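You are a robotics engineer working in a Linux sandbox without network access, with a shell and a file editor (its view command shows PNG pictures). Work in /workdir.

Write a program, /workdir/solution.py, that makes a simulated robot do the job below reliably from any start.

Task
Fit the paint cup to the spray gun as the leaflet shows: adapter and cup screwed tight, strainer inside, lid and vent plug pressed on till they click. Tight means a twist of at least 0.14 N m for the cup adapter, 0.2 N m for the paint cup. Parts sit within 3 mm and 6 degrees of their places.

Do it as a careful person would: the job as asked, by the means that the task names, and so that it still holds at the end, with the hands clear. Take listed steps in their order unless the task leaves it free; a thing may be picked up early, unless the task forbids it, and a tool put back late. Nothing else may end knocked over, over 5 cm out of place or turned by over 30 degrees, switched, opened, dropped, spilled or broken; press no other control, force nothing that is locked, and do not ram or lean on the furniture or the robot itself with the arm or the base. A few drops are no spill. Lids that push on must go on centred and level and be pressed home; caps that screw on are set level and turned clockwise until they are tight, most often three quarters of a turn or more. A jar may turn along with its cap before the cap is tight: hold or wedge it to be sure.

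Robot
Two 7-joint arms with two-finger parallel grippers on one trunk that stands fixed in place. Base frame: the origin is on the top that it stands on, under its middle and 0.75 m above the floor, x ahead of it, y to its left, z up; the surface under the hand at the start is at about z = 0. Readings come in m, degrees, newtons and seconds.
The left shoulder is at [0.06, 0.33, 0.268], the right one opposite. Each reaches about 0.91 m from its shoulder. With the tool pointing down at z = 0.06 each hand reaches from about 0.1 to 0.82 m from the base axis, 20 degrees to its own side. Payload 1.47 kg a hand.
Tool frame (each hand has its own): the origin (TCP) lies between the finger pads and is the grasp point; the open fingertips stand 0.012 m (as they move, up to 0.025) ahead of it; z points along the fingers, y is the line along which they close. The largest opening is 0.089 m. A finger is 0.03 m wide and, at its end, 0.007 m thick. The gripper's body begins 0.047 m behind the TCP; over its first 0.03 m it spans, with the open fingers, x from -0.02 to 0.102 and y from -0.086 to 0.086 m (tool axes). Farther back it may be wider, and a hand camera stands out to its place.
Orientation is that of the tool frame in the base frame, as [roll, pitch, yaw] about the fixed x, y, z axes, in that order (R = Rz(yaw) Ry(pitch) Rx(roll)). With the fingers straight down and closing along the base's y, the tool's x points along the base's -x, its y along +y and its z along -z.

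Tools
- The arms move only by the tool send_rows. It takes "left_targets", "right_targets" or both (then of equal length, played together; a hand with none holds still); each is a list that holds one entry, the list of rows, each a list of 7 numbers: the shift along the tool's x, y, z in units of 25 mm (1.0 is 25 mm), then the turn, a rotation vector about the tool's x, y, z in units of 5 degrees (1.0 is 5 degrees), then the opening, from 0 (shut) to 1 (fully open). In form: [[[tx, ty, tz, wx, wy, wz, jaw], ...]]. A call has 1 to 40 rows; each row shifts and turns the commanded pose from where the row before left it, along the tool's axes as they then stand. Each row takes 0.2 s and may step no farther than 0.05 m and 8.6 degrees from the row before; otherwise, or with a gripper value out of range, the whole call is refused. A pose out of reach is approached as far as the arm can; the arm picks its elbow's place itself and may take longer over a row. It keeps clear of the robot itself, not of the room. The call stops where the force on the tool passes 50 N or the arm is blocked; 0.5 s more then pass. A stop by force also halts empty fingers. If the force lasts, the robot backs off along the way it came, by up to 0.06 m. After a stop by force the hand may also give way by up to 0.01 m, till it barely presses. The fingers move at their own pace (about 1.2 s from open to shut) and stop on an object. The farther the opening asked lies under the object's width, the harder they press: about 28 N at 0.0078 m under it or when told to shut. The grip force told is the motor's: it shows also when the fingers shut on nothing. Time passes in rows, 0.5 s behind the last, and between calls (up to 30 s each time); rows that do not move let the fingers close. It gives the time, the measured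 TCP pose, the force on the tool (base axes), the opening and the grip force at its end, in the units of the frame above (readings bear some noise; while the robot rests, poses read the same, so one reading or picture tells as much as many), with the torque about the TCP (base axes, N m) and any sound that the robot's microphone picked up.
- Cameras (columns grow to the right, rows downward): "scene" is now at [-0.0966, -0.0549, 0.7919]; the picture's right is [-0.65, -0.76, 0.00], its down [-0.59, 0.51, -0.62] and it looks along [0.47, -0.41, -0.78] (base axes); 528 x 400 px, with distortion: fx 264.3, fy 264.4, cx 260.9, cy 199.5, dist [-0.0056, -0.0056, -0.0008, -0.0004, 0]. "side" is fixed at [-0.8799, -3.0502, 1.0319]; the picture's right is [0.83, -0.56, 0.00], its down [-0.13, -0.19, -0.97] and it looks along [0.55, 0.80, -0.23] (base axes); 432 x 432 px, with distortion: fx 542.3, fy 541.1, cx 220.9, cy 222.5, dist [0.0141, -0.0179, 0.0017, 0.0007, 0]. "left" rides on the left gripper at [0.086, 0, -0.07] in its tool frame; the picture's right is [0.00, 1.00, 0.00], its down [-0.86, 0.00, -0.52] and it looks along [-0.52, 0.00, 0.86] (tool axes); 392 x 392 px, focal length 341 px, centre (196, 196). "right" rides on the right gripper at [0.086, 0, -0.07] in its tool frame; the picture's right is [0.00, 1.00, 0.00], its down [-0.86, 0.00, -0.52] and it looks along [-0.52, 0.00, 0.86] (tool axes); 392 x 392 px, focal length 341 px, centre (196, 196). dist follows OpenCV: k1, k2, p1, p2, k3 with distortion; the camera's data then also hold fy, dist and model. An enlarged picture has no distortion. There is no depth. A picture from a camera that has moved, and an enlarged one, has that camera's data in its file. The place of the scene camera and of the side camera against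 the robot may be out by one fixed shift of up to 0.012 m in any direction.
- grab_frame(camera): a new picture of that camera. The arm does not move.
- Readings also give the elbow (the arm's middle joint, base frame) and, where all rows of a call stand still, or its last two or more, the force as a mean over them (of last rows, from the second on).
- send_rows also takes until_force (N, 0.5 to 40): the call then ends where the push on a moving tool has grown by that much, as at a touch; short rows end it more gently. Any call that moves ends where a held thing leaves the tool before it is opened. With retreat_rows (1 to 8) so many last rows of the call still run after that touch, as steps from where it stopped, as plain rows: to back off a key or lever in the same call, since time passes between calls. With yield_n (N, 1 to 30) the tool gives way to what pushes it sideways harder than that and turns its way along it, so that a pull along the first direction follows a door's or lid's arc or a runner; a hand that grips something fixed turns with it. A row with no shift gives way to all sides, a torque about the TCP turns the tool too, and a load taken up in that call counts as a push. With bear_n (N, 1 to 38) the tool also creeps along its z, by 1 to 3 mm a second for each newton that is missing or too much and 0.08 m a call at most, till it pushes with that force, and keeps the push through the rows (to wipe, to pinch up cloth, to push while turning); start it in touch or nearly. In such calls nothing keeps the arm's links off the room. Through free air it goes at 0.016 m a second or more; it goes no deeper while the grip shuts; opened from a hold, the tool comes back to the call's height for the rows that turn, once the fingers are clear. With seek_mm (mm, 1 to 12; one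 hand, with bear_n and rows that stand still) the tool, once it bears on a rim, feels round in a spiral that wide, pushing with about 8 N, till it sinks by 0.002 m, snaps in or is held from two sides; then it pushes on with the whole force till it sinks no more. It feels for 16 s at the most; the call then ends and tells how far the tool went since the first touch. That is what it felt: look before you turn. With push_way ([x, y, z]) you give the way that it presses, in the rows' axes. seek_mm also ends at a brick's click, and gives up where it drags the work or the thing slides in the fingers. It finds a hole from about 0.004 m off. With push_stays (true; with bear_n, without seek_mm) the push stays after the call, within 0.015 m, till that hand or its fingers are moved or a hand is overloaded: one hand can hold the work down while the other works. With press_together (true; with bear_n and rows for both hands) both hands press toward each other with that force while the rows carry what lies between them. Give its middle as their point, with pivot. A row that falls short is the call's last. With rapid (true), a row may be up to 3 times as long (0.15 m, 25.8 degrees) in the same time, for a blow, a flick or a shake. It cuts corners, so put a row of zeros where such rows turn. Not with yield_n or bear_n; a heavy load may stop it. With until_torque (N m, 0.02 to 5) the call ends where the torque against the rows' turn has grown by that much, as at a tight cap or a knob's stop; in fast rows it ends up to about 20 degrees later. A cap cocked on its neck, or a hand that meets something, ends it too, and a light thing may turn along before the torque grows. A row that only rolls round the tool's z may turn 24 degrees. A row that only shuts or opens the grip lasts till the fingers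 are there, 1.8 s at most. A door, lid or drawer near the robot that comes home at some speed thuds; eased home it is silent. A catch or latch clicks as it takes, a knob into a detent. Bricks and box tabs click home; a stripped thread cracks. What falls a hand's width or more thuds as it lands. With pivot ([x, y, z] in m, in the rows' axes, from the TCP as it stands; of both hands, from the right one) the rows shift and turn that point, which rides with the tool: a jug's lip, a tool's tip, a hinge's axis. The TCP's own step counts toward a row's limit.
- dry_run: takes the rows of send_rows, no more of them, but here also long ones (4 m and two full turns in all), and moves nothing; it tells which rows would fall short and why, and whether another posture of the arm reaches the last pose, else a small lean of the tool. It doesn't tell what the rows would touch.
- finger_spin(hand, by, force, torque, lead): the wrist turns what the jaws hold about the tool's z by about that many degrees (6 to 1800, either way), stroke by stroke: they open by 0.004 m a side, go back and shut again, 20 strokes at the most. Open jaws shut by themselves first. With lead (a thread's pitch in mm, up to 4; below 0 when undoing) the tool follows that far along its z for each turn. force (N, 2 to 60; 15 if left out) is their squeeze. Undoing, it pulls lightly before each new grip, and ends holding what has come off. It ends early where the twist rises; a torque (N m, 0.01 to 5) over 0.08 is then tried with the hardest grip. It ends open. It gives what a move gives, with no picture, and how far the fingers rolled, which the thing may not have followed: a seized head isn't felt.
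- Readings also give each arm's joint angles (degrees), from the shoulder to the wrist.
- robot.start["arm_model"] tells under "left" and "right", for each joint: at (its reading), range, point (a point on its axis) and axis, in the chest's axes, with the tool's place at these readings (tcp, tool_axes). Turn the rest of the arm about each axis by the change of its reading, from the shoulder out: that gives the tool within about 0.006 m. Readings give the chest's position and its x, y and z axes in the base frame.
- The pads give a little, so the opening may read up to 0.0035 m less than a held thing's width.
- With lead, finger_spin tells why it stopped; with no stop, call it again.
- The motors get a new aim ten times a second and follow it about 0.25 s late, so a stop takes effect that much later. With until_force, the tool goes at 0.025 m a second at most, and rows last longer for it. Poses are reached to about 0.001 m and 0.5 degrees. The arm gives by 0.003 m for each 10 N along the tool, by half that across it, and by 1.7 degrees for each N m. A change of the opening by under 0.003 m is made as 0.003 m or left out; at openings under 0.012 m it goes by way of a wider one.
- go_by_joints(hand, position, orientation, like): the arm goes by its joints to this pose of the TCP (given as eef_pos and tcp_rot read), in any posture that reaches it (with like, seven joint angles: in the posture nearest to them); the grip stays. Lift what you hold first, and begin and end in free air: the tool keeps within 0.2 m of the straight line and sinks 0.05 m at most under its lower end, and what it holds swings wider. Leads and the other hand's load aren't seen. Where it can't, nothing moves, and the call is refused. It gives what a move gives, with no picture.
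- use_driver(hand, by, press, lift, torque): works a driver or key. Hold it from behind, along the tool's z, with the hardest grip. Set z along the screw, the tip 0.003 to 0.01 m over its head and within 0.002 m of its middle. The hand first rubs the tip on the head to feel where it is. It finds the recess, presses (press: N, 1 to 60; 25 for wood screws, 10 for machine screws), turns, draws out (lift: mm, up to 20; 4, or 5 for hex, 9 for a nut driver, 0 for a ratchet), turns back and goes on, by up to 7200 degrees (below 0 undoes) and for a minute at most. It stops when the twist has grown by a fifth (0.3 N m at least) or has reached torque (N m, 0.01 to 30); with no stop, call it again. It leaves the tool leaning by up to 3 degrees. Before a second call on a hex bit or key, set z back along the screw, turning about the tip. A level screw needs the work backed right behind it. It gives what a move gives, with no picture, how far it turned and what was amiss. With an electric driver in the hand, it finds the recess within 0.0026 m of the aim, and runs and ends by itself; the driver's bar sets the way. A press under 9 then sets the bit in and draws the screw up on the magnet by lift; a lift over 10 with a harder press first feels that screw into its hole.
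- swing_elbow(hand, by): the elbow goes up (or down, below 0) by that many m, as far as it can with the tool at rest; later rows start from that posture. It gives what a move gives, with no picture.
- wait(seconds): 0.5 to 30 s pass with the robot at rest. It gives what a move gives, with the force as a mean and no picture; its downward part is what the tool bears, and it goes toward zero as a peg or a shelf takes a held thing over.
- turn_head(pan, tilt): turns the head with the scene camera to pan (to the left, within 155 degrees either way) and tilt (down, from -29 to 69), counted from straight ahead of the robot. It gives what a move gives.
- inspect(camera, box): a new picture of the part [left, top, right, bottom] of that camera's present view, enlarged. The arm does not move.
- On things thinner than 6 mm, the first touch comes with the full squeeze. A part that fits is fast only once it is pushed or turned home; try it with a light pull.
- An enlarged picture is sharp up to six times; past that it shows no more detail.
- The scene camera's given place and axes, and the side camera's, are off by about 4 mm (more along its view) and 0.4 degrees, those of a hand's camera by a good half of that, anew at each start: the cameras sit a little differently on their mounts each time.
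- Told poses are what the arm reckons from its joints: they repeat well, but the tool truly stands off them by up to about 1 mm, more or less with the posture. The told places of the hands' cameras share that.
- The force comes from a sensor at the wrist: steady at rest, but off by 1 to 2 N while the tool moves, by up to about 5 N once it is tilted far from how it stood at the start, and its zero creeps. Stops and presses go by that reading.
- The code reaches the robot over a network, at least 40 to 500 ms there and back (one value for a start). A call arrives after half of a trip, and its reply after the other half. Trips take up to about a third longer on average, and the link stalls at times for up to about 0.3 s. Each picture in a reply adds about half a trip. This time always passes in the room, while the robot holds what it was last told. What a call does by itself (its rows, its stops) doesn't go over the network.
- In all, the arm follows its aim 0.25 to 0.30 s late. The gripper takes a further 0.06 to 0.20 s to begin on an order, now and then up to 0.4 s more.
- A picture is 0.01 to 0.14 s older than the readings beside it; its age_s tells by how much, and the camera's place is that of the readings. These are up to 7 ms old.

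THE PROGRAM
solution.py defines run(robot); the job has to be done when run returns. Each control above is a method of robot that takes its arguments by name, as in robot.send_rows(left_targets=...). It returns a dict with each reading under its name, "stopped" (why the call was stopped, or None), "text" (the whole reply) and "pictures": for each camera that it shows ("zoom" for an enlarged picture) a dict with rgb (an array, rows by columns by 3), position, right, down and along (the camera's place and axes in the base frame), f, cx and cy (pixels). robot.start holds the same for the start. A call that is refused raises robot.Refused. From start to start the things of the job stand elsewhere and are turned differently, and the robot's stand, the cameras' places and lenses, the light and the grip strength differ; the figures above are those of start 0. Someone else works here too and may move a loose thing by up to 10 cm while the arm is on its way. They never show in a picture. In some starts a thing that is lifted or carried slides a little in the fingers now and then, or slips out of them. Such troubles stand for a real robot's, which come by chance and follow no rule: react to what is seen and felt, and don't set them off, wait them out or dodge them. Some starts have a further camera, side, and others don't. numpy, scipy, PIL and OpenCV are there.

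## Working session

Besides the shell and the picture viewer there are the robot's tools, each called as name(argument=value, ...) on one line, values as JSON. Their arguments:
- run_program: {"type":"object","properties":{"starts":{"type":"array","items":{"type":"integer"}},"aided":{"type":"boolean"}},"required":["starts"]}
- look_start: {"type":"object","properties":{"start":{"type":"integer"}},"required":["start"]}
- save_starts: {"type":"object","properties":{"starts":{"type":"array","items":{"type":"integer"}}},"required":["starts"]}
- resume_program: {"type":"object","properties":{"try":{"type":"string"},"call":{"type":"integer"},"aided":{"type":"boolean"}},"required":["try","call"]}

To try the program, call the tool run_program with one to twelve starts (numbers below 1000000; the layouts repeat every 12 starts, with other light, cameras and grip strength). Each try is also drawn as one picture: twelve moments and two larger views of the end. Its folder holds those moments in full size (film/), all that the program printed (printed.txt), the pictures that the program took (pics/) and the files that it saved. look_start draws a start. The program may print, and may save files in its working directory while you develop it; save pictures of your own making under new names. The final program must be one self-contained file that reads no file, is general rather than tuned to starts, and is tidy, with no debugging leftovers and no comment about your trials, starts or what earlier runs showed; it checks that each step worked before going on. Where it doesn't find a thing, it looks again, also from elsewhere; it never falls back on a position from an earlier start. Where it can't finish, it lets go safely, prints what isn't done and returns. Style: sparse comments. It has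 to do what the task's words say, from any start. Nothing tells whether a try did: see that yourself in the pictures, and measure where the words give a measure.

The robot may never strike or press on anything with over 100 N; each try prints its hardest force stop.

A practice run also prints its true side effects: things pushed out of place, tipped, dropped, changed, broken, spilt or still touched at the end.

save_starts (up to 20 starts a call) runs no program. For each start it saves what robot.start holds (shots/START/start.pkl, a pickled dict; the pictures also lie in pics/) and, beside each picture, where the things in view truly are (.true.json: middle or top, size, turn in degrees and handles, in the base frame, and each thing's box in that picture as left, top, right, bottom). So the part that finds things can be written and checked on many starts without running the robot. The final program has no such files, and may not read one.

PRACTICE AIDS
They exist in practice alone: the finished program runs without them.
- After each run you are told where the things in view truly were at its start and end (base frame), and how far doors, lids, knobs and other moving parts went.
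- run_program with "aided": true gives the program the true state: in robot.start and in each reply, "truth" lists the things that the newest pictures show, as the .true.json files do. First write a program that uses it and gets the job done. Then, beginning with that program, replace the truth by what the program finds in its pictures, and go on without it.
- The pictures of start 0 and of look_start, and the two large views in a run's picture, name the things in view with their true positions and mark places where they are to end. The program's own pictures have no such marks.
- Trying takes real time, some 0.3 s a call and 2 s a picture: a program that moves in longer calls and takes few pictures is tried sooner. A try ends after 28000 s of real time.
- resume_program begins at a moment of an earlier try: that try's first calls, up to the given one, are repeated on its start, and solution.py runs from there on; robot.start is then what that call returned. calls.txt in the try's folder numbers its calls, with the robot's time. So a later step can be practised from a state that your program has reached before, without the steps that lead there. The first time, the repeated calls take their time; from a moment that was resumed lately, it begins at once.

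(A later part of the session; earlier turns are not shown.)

```bash
cd /workdir && ls && cat dev/build.py && ls -d runs/* 2>/dev/null | tail -15
```

```text
dev
pics
runs
shots
solution.py
src
src_old1
src_old2
start0
import glob,sys
src=''.join(open(f).read() for f in sorted(glob.glob('/workdir/src/[a-z]_*.py'))).rstrip()+'\n'
for extra in sys.argv[1:]: src+='\n\n'+open(f'/workdir/dev/{extra}.py').read()
open('/workdir/solution.py','w').write(src); compile(src,'solution.py','exec'); print(len(src.splitlines()),'lines')
runs/036_start45
runs/036_start46
runs/036_start47
runs/037_start48
runs/037_start49
runs/037_start50
runs/037_start51
runs/037_start52
runs/037_start53
runs/037_start54
runs/037_start55
runs/037_start56
runs/037_start57
runs/037_start58
runs/037_start59
```

```bash
cd /workdir && cat dev/show.py && wc -l src/*
```

```text
import sys,glob,re
pat=sys.argv[2] if len(sys.argv)>2 else '.'
for d in sorted(glob.glob(f'/workdir/runs/{sys.argv[1]}*')):
    print('=====',d.split('/')[-1])
    for l in open(d+'/log.txt'):
        if re.search(pat,l): print(re.sub(r'\s+',' ',l.replace('[ ','['))[:230])
    97 src/a_geometry.py
   321 src/b_models.py
   188 src/c_vision.py
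   161 src/d_arm.py
   162 src/e_motion.py
   295 src/f_plan.py
   115 src/g_find.py
   251 src/h_cell.py
   429 src/i_job.py
  2019 total
```

```bash
cd /workdir && cat src/i_job.py
```

```text
# ---------------------------------------------------------------- the job

MOUNTING_LEANS = {0: 0, 15: 0.3, 30: 0.4, 45: 0.4, 60: 0.4, 75: 0.7, 90: 0.9,
                  -15: 0.5, -30: 1.2, -45: 1.6, -60: 2.0, -90: 2.5}
ANY_LEANS = {lean: 0 for lean in range(-165, 181, 15)}
THREAD = 1.5
TRIES = 6


class Job(Cell):
    """Takes the parts one by one and fits them."""

    def __init__(self, robot):
        super().__init__(robot)
        self.missed, self.jammed, self.handled, self.clicks = [], [], set(), 0

    def holder(self):
        return next((arm for arm in self.arms if arm.part), None)

    @contextlib.contextmanager
    def visiting(self, visit):
        """Whatever happens close to things, the hand leaves them the way it came."""
        arm = visit.arm
        try:
            yield visit.way
        finally:
            out = max((arm.T[:3, 3] - visit.T[:3, 3]) @ visit.way, 0)
            for length, step in ((0.02, 0.006), (visit.length, 0.02)):
                if length > out + 3 * MM:
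                    shift = backed(visit.T, visit.way, length) - backed(visit.T, visit.way, out)
                    arm.reach(shifted(arm.T, shift[:3, 3]), within=3 * MM, step=step)
                    out = length

    # ---- looking

    @staticmethod
    def close_up(arm, part, P, blocks):
        return arm.look(apply(P, part.shape.middle), 1.15 * max(part.shape.height, part.width) + 0.022).hide(blocks)

    def stack(self):
        """What the next part goes onto, as one shape in the gun's frame."""
        shown = self.fitted[-2:] if self.fitted[-1:] == [STRAINER] else self.fitted[-1:]
        if not shown:
            return INLET
        return Turned([(z + part.seat / MM, r, key) for part in shown for z, r, key in part.profile],
                      shown[0].shape.spacing / MM)

    def sight_stack(self, arm):
        """Looks where the top of the gun's stack truly stands, and tells how far that is from where it was."""
        shape, before = self.stack(), self.gun
        blocks = placed(GUN_BLOCKS[:7], self.gun) + arm.load()
        view = arm.look(apply(self.gun, (shape.height - 0.008) * Z), 2.2 * shape.radius + 0.02).hide(blocks)
        fit = best_fit(shape, [view], self.gun, [3, 3, 0.3, 0.2, 0.2, 0.01])
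        if fit.share < 0.4:
            raise Trouble("the gun is not where it was")
        self.set_gun(pose(apply(fit.T, shape.height * Z), self.gun[:3, :3]))
        return apart(before, self.gun)[0]

    def sight_load(self, arm):
        """Looks how the part sits between the fingers, and tells how far that is from how it sat."""
        part, P = arm.part, arm.T @ arm.hold
        fit = held_fit(part.shape, self.close_up(arm, part, P, self.things()), P, arm.T)
        if fit.length < part.width:
            return 0.0
        if fit.share < 0.35:
            raise Trouble(f"the {part.name} is not in the hand as it should be")
        arm.hold = inverse(arm.T) @ fit.T
        return apart(P, fit.T)[0]

    # ---- taking and laying down

    def plan(self, part, goals, leans=None, mounts=None):
        """A way to take the part to one of the goals at one of the leans, or else anyhow; or None."""
        def penalty(arm, lean, spin):
            return 0.5 * self.is_parked(arm) + 0.7 * sum(
                miss[:2] == (part, arm) and abs(miss[2] - lean) < 20 and abs(miss[3] - spin) < 20
                for miss in self.missed)

        P, blocks = self.places[part], self.things(part) + self.beyond() + self.stands()
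        obstacles = {arm: self.obstacles(arm, part) for arm in self.arms}
        if leans is None:
            return plan_rescue(part, P, mounts, goals, blocks, obstacles, penalty)
        return plan_grasp(part, P, goals, blocks, obstacles, leans, self.is_seated(P), penalty)

    def plan_relay(self, part, mounts):
        """A way to get the part away from where it is hard to take, or None. The lid is turned over via the cup."""
        on_cup = spun(self.on_gun(LID.entry + LID.grip[1]) @ pose(axes=DOWN))
        grasp = part is LID and self.places[part][2, 2] < -0.5 and self.plan(part, on_cup, ANY_LEANS)
        goals = self.rests(part, [0 if self.places[part][2, 2] > -0.5 else 180] if part is LID else [90])
        return grasp or self.plan(part, goals, ANY_LEANS) or self.plan(part, goals, mounts=mounts)

    def pick(self, part, grasp):
        arm, T, P = grasp.pick.arm, grasp.pick.T, self.places[part]
        self.ready(arm)
        arm.jaws(grasp.gape)
        self.missed.append((part, arm, *grasp.lean))
        self.travel(arm, grasp.pick.q)
        del self.places[part]
        with self.visiting(grasp.pick) as way:
            arm.reach(backed(T, way, 0.045), until_force=8)
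            view = self.close_up(arm, part, P, self.things())
            fit, reverse = (best_fit(part.shape, [view], Q, [3, 3, 0.7, 2, 2, 5]) for Q in (P, part.reversed(P)))
            if fit.length > part.width:
                if fit.share < 0.42 or reverse.score > 1.3 * fit.score or apart(fit.T, P)[0] > 8 * MM:
                    raise Trouble(f"the {part.name} is not where it was")
                T, P = fit.T @ inverse(P) @ T, fit.T
            for length in (0.03, 0.015):
                arm.reach(backed(T, way, length), within=0.7 * MM, until_force=6)
            arm.reach(T, within=MM, short=2.5 * MM, step=0.004, until_force=4)
            hold = inverse(arm.T) @ P
            arm.jaws(0)
            if not part.width - 4 * MM < arm.opening < grasp.gape - 3 * MM:
                arm.jaws(grasp.gape)
                raise Trouble(f"the fingers did not close on the {part.name}")
            arm.part, arm.hold = part, grasp.hold
            self.handled.add(part)
            if not arm.is_askew():
                axes = turn(Y, np.degrees(np.arctan2(hold[0, 2], hold[2, 2])))
                arm.hold = pose((apply(hold, part.grip.mean() * Z) - part.grip.mean() * axes[:, 2]) * [1, 0, 1], axes)
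        if not arm.is_askew():
            self.sight_load(arm)
        return arm

    def freedom(self, part, points):
        """How much room a hand has to take the part at each of these points on the table, and the tall things."""
        board, near = BOARD_BLOCKS[0].moved(self.board), self.things(part) + self.beyond() + self.stands()
        low = [block for block in near if block.T[2, 3] > BOARD_TOP]
        tall = [block for block in low if block.T[2, 3] > 0.04] + [block.grown(0.03) for block in self.stands()]
        edge = (np.abs(apply(inverse(self.board), points)) - board.half)[:, :2].max(1)
        spare = np.minimum(away(low, points + 5 * MM * Z), np.maximum(edge, 0.01 - edge))
        cramped = np.maximum(np.hypot(part.shape.height / 2 + 0.02, part.width / 2 + 0.02) - spare, 0)
        return np.min([away(tall, points + height * Z) for height in (0.1, 0.25)], 0).clip(0, 0.13) - 6 * cramped, tall

    def rests(self, part, tilts, slack=0.03):
        """Poses at these tilts on or beside the board, where a hand has most room to take the part again."""
        points = apply(self.board, grid(np.zeros(3), 0.23)[::4, ::4].reshape(-1, 3) * [1, 0.65, 0])
        free, tall = self.freedom(part, points)
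        poses, best = [], free.max()
        while free.max() > best - slack and len(poses) < 2000 * slack:
            spot = points[free.argmax()]
            free[np.linalg.norm(points - spot, axis=1) < 0.07] = -9
            yaws = sorted(range(0, 360, 30), key=lambda yaw: -away(tall, spot + 0.09 * heading(yaw) + 0.1 * Z))
            for tilt, yaw, spin in itertools.product(tilts, yaws[:12 if part is LID else 8], (0, 180)):
                axes = turn(Z, yaw) @ turn(Y, tilt) @ turn(Z, spin)
                poses.append(lowered(part, pose(spot + 0.07 * Z - axes @ part.shape.middle, axes), self.supports()))
        return np.array(poses)

    def lay(self, arm, goals=None):
        """Lays the held part down at one of the goals, or else as flat as the hold allows. Tells where."""
        part, blocks, gape = arm.part, self.obstacles(arm), round(arm.opening + 0.01, 3)
        tilts = ([0], [15, 30], [45, 60, 90, 180]) if part is LID else ([90], [60, 75, 105], [0, 30, 120, 150])
        others = (self.rests(part, some, slack) for some in tilts for slack in (0.03, 0.15))
        for poses in itertools.chain([] if goals is None else [goals], others):
            put = plan_put(arm, part, arm.hold, poses, blocks, gape)
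            if put:
                break
        else:
            raise Trouble(f"there is no place to lay the {part.name} down")
        self.travel(arm, put.q)
        with self.visiting(put):
            arm.reach(backed(put.T, Z, 0.025), until_force=6)
            arm.move(shifted(arm.T, -0.031 * Z), step=0.002, until_force=3)
            arm.part, P = None, arm.T @ arm.hold
            self.places[part] = P
            arm.jaws(gape)
        return apply(P, part.grip.mean() * Z)

    def plan_nudge(self, part):
        """A way to push the part towards free room, or None."""
        P, things = self.places[part], self.things(part)
        shifts = np.array([0.045 * heading(a) for a in range(0, 360, 20)])
        skin = apply(P, part.skin) + 2 * MM * Z
        gaps = np.array([room(things, skin + share * shifts[:, None]) for share in (0, 0.1, 0.3, 0.6)])
        shifts = shifts[gaps.min(0) > min(gaps[0, 0], MM) - 1.5 * MM]
        free = self.freedom(part, apply(P, part.shape.middle) * [1, 1, 0] + BOARD_TOP * Z + shifts)[0]
        free -= [sum(other is part and angle(shift, old) < 30 for other, old in self.jammed) for shift in shifts]
        return plan_push(part, P, shifts[np.argsort(-free)], things + self.beyond() + self.stands(),
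                         {arm: self.obstacles(arm, part) for arm in self.arms})

    def nudge(self, part, visit, shift):
        """Pushes the part along with the shut fingers, and tells about where it then lies."""
        arm = visit.arm
        arm.jaws(0)
        self.travel(arm, visit.q)
        with self.visiting(visit) as way:
            for length in (0.03, 0.015):
                arm.reach(backed(visit.T, way, length), until_force=6)
            arm.reach(visit.T, short=3 * MM, step=0.004, until_force=4)
            start = arm.T
            if arm.move(shifted(start, shift), step=0.002, until_force=15)["stopped"]:
                self.jammed.append((part, shift))
            self.places[part] = shifted(self.places[part], 0.75 * (arm.T[:3, 3] - start[:3, 3]))
            arm.reach(start, within=3 * MM, until_force=15)
        return apply(self.places[part], part.grip.mean() * Z)

    def fetch(self, part):
        """Takes the part so that it can be mounted, moving it to a better place first if need be."""
        for count in range(5):
            mounts = spun(self.on_gun(part.rest))
            direct = self.plan(part, mounts, MOUNTING_LEANS)
            grasp = None if direct and (direct.cost < 6.5 or count) else self.plan_relay(part, mounts)
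            if direct and (not grasp or direct.cost < grasp.cost + 2.5):
                grasp = direct
            if grasp and grasp.goals is mounts:
                return self.pick(part, grasp)
            push = None if grasp else self.plan_nudge(part)
            if not grasp and not push:
                break
            spot = self.lay(self.pick(part, grasp), grasp.goals) if grasp else self.nudge(part, *push)
            P = self.examine(part, spot) if spot[2] < 0.1 else self.places[part]
            if P is None:
                raise Trouble(f"the {part.name} has rolled away")
            self.places[part] = P
        raise Trouble(f"the {part.name} cannot be taken where it lies")

    # ---- mounting

    def bring(self, arm):
        """Carries the held part to above its place, and sights that place on the way."""
        part, shape = arm.part, self.stack()
        ring = np.array([shape.r[shape.z == shape.height].max() * heading(a) for a in range(0, 360, 30)])
        for _ in range(5):
            blocks, lift = self.obstacles(arm), part.entry - part.rest + 0.02
            put = plan_put(arm, part, arm.hold, spun(self.on_gun(part.rest)), blocks, part.width + 0.01, lift + 0.03)
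            if not put:
                self.lay(arm)
                raise Trouble(f"the {part.name} cannot be brought to its place as it was held")
            self.travel(arm, put.q)
            if self.sight_load(arm) > 4 * MM:
                continue
            points = apply(self.on_gun(shape.height), ring)
            vantage = plan_vantage(arm, shifted(put.T, lift * Z), put.q, points, blocks)
            if vantage is None:
                self.face(arm, points, 0.27, SLANTS[1:], self.fitted[-1] if self.fitted else None)
            else:
                self.travel(arm, vantage)
            moved = self.sight_stack(arm)
            if vantage is None:
                self.travel(arm, put.q)
            if max(moved, self.sight_load(arm)) < 4 * MM:
                return put
        raise Trouble(f"the gun and the {part.name} do not stay where they are")

    def aim(self, arm, T, height):
        """The tool pose nearest to T that holds the part upright at this height on the gun."""
        P = T @ arm.hold
        return pose(apply(self.gun, height * Z), swing(P[:3, 2], Z) @ P[:3, :3]) @ inverse(arm.hold)

    def height(self, arm):
        return (inverse(self.gun) @ arm.T @ arm.hold)[2, 3]

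    def feel(self, arm, T, start, aside=np.zeros(3)):
        """Lowers the held part from this height until it touches, and tells how high it then seems to be."""
        high, low = (shifted(self.aim(arm, T, height), aside) for height in (start, arm.part.rest - 0.008))
        arm.reach(high, within=0.5 * MM)
        if not arm.move(low, step=0.002, until_force=3)["stopped"]:
            raise Trouble("the gun is not where it was")
        return self.height(arm)

    def feel_rim(self, arm, T):
        """How high the held part seems to be when it stands on the inlet's rim, on the side with most room."""
        asides = [0.006 * heading(a) for a in range(0, 360, 15)]
        poses = np.array([shifted(self.aim(arm, T, -MM), aside) for aside in asides])
        gaps = hand_room(self.things(), poses, hand_balls(arm.opening, True))
        return self.feel(arm, T, 0.006, asides[gaps.argmax()]) if gaps.max() > 0 else 0.0

    def try_in(self, arm, T, attempt):
        """Tries once to get the held part into its place, and tells whether it is in."""
        part, down = arm.part, (-arm.T[2, :3]).tolist()
        for _ in range(3):
            arm.reach(self.aim(arm, T, part.entry + 0.007), within=0.5 * MM)
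            if self.sight_load(arm) < 0.8 * MM:
                break
        # A seat too shallow to judge by sight is measured from the rim beside it.
        error = self.feel_rim(arm, T) if part is ADAPTER else 0.0
        height = self.feel(arm, T, part.entry + 0.004 + error) - error
        if part.rest + 1.5 * MM < height < part.entry + 0.5 * MM:
            arm.send([np.zeros(6)] * 8, bear_n=8, push_way=down)
        if attempt and self.height(arm) - error > part.inside:
            arm.send([np.zeros(6)] * 3, bear_n=6, seek_mm=1 + attempt, push_way=down)
        height, lowest = self.height(arm), part.rest - min(0.55 * (part.entry - part.rest), 0.005)
        if lowest < height - error < part.inside or part.click and self.has_clicked():
            return True
        if abs(part.entry - height) < 7 * MM and not lowest < height < part.entry + MM:
            arm.trust_touch(part.entry - height)
        arm.move(shifted(arm.T, (part.entry + 0.007 - self.height(arm)) * Z), step=0.005)
        return False

    def insert(self, arm):
        """Lowers the held part into its place and lets go of it there."""
        part, put = arm.part, self.bring(arm)
        with self.visiting(put):
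            arm.reach(self.aim(arm, put.T, part.entry + 0.012), within=3 * MM, until_force=8)
            if not any(self.try_in(arm, put.T, attempt) for attempt in range(4)):
                raise Trouble(f"the {part.name} does not go in")
            arm.part = None
            self.set_on_gun(part, part.rest)
            arm.jaws(part.width + 0.01)

    def check_on_gun(self, arm, part, height):
        """Makes sure that the part stands upright on the gun at about this height, and notes where."""
        P = self.on_gun(height)
        fit = best_fit(part.shape, [self.close_up(arm, part, P, self.things(part))], P, [3, 3, 0.5, 2, 2, 0.01])
        if fit.share < 0.4 or angle(fit.T[:3, 2], Z) > 6 or apart(fit.T, P)[0] > 7 * MM:
            raise Trouble(f"the {part.name} does not sit right")
        self.set_gun(shifted(self.gun, apply(fit.T, part.shape.middle) - apply(P, part.shape.middle)))

    def screw(self, arm, part):
        """Turns the part between the fingers until it is tight."""
        rolled, due = 0, (self.heights[part] - part.seat) / MM / THREAD * 360
        while rolled < due + 720:
            reply = arm.call("finger_spin", hand=arm.side, by=max(due + 120 - rolled, 240), force=15,
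                             torque=1.45 * part.twist, lead=THREAD)
            arm.gape, rolled = arm.opening, rolled + max(abs(reply["fingers rolled"]), 60)
            if "torque asked" not in (reply["stopped"] or ""):
                continue
            if rolled > due - 600:
                return
            arm.call("finger_spin", hand=arm.side, by=-rolled - 90, force=30, lead=-THREAD)
            arm.jaws(part.width + 0.012)
            raise Trouble(f"the {part.name} jammed before it was down")
        raise Trouble(f"the {part.name} does not get tight")

    def press(self, arm, part, T):
        """Feels for the part's top, and presses it until it clicks if it is one that does."""
        arm.reach(shifted(T, 0.008 * Z), until_force=6)
        touched = arm.move(shifted(T, -0.008 * Z), step=0.002, until_force=3)["stopped"]
        if not touched or apart(arm.T, T)[0] > (4.5 if part.click else 3) * MM:
            raise Trouble(f"the top of the {part.name} is not where it should be")
        for force in (14, 22, 30, 38) if part.click else ():
            drift = (T[:3, 3] - arm.T[:3, 3]) @ arm.T[:3, :3] * [1, 1, 0] / 0.025
            arm.send([[*drift, 0, 0, 0]] + [np.zeros(6)] * 7, bear_n=force)
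            if self.has_clicked():
                return
        if part.click:
            arm.send([[0, 0, 0.04, 0, 0, 0]] * 3, bear_n=38)
            if not self.has_clicked():
                raise Trouble(f"the {part.name} did not click")

    def has_clicked(self):
        return sum(arm.clicks for arm in self.arms) > self.clicks

    def fasten(self, part):
        """Screws or presses home the part that rests loose on the gun."""
        if part.twist:
            gape, reach = part.width + 0.012, part.grip[1] - min(0.7 * np.ptp(part.grip), 0.03)
            hold = pose((tip_of(part.width) + reach) * Z, DOWN)
        else:
            gape, hold = 0.0, pose((tip_of(0) + part.shape.height) * Z, DOWN)
        for arm in sorted(self.arms, key=self.is_parked):
            visit = plan_put(arm, part, hold, spun(self.places[part]), self.obstacles(arm, part), gape, 0.07)
            if visit:
                break
        else:
            raise Trouble(f"the {part.name} cannot be reached from above")
        self.ready(arm)
        self.travel(arm, visit.q)
        arm.jaws(max(gape, 0.04))
        self.check_on_gun(arm, part, self.heights[part])
        arm.jaws(gape)
        with self.visiting(visit):
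            T = pose(self.places[part][:3, 3], (visit.T @ hold)[:3, :3]) @ inverse(hold)
            if part.twist:
                arm.reach(shifted(T, 0.04 * Z), within=0.7 * MM, until_force=6)
                arm.reach(T, step=0.005, until_force=6)
                self.screw(arm, part)
            else:
                self.press(arm, part, T)
        arm.jaws(max(gape, 0.04))
        self.check_on_gun(arm, part, part.seat)
        self.set_on_gun(part, part.seat)
        self.fitted.append(part)

    # ---- the whole job

    def take_stock(self, part):
        """Looks afresh where the gun and the loose parts are."""
        views = self.survey()
        if not self.holder():
            self.heights.pop(part, None)
            self.places.pop(part, None)
            if not (part in self.handled and self.find_on_gun(part)):
                self.locate(part, views)
        for later in PARTS[PARTS.index(part) + 1:]:
            if later not in self.places or colouring(later, self.places[later], views) < 0.15:
                with contextlib.suppress(Trouble):
                    self.locate(later, views)

    def mount(self, part):
        """Fits one part, starting afresh from what is seen whenever a step fails."""
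        self.clicks, failures = sum(arm.clicks for arm in self.arms), 0
        while part not in self.fitted:
            try:
                if self.holder() and (failures % 2 == 0 or self.holder().is_askew()):
                    self.lay(self.holder())
                if failures or part not in self.places:
                    self.take_stock(part)
                if part not in self.heights:
                    self.insert(self.holder() or self.fetch(part))
                self.fasten(part)
            except Trouble as trouble:
                failures += 1
                if failures == TRIES:
                    raise
                print(f"Looking again: {trouble}.")

    def withdraw(self):
        """Lays down whatever is still held, and takes the hands clear."""
        if self.holder():
            with contextlib.suppress(Trouble):
                self.lay(self.holder())
        for arm in self.arms:
            if not self.is_parked(arm):
                with contextlib.suppress(Trouble):
                    self.travel(arm)


def run(robot):
    job = Job(robot)
    try:
        job.find_work_area()
        for part in PARTS:
            job.mount(part)
        print("The adapter, strainer, cup, lid and vent plug are fitted.")
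    except Trouble as trouble:
        left = ", ".join(part.name for part in PARTS if part not in job.fitted)
        print(f"Stopped, as {trouble}. Not fitted: {left}.")
    if job.middle is not None:
        job.withdraw()
```

```bash
cd /workdir && for i in 48 49 50 51 52 53 54 55 56 57 58 59; do echo "== $i"; cat runs/037_start$i/printed.txt | head -20 | cut -c1-200; grep -c snap runs/037_start$i/log.txt; done; ls runs/037_start58
```

```text
== 48
The adapter, strainer, cup, lid and vent plug are fitted.
2
== 49
Looking again: the vent plug is not where it was.
The adapter, strainer, cup, lid and vent plug are fitted.
2
== 50
The adapter, strainer, cup, lid and vent plug are fitted.
3
== 51
The adapter, strainer, cup, lid and vent plug are fitted.
2
== 52
Looking again: the cup adapter is not where it was.
Looking again: the paint strainer slipped out of the hand.
Looking again: the paint cup is not where it was.
The adapter, strainer, cup, lid and vent plug are fitted.
2
== 53
The adapter, strainer, cup, lid and vent plug are fitted.
2
== 54
The adapter, strainer, cup, lid and vent plug are fitted.
2
== 55
The adapter, strainer, cup, lid and vent plug are fitted.
2
== 56
The adapter, strainer, cup, lid and vent plug are fitted.
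2
== 57
The adapter, strainer, cup, lid and vent plug are fitted.
2
== 58
Looking again: no free way for the arm.
Looking again: the cup adapter cannot be brought to its place as it was held.
Looking again: the cup adapter is not where it was.
The adapter, strainer, cup, lid and vent plug are fitted.
2
== 59
Looking again: the paint cup slipped out of the hand.
The adapter, strainer, cup, lid and vent plug are fitted.
2
calls.txt
data
film
film.png
fits
full.txt
log.txt
pics
printed.txt
s103.pkl
s191.pkl
s241.pkl
s315.pkl
s388.pkl
s470.pkl
s544.pkl
s630.pkl
s762.pkl
solution.py
```

```bash
cd /workdir && python dev/show.py 037_start 'snap|finger_spin' | cut -c1-200 | head -120
```

```text
===== 037_start48
[172 385s] finger_spin stopped: the twist at the wrist rose to the torque asked for 
[300 671s] finger_spin stopped: the twist at the wrist rose to the torque asked for 
[364 771s] send_rows heard snap 
[431 871s] send_rows heard snap 
===== 037_start49
[156 390s] finger_spin stopped: the twist at the wrist rose to the torque asked for 
[307 762s] finger_spin stopped: the twist at the wrist rose to the torque asked for 
[372 903s] send_rows heard snap 
[579 1350s] send_rows heard snap 
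===== 037_start50
[135 362s] finger_spin stopped: the twist at the wrist rose to the torque asked for 
[250 641s] finger_spin stopped: the twist at the wrist rose to the torque asked for 
[310 761s] send_rows heard snap 
[438 966s] send_rows heard snap 
[438 966s] text: time: 848.8 | the left tool went since the first touch: [-0.0004, 0.0009, -0.0051] | heard: snap | stopped in row 3 (left hand): it sank and bears again, or is held from two sides; th
===== 037_start51
[134 385s] finger_spin stopped: the twist at the wrist rose to the torque asked for 
[254 676s] finger_spin stopped: the twist at the wrist rose to the torque asked for 
[320 782s] send_rows heard snap 
[415 922s] send_rows heard snap 
===== 037_start52
[244 569s] finger_spin stopped: the twist at the wrist rose to the torque asked for 
[511 1122s] finger_spin stopped: the twist at the wrist rose to the torque asked for 
[577 1234s] send_rows heard snap 
[705 1465s] send_rows heard snap 
===== 037_start53
[171 392s] finger_spin stopped: the twist at the wrist rose to the torque asked for 
[325 712s] finger_spin stopped: the twist at the wrist rose to the torque asked for 
[394 820s] send_rows heard snap 
[467 933s] send_rows heard snap 
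===== 037_start54
[133 326s] finger_spin stopped: the twist at the wrist rose to the torque asked for 
[261 596s] finger_spin stopped: the twist at the wrist rose to the torque asked for 
[330 728s] send_rows heard snap 
[404 848s] send_rows heard snap 
===== 037_start55
[224 522s] finger_spin stopped: the twist at the wrist rose to the torque asked for 
[351 828s] finger_spin stopped: the twist at the wrist rose to the torque asked for 
[435 1000s] send_rows heard snap 
[501 1101s] send_rows heard snap 
===== 037_start56
[149 359s] finger_spin stopped: the twist at the wrist rose to the torque asked for 
[316 665s] finger_spin stopped: the twist at the wrist rose to the torque asked for 
[382 763s] send_rows heard snap 
[512 962s] send_rows heard snap 
===== 037_start57
[220 504s] finger_spin stopped: the twist at the wrist rose to the torque asked for 
[355 829s] finger_spin stopped: the twist at the wrist rose to the torque asked for 
[415 961s] send_rows heard snap 
[550 1168s] send_rows heard snap 
===== 037_start58
[383 884s] finger_spin stopped: the twist at the wrist rose to the torque asked for 
[539 1228s] finger_spin stopped: the twist at the wrist rose to the torque asked for 
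[624 1377s] send_rows heard snap 
[756 1590s] send_rows heard snap 
===== 037_start59
[212 460s] finger_spin stopped: the twist at the wrist rose to the torque asked for 
[421 850s] finger_spin stopped: the twist at the wrist rose to the torque asked for 
[506 995s] send_rows heard snap 
[607 1136s] send_rows heard snap 
```

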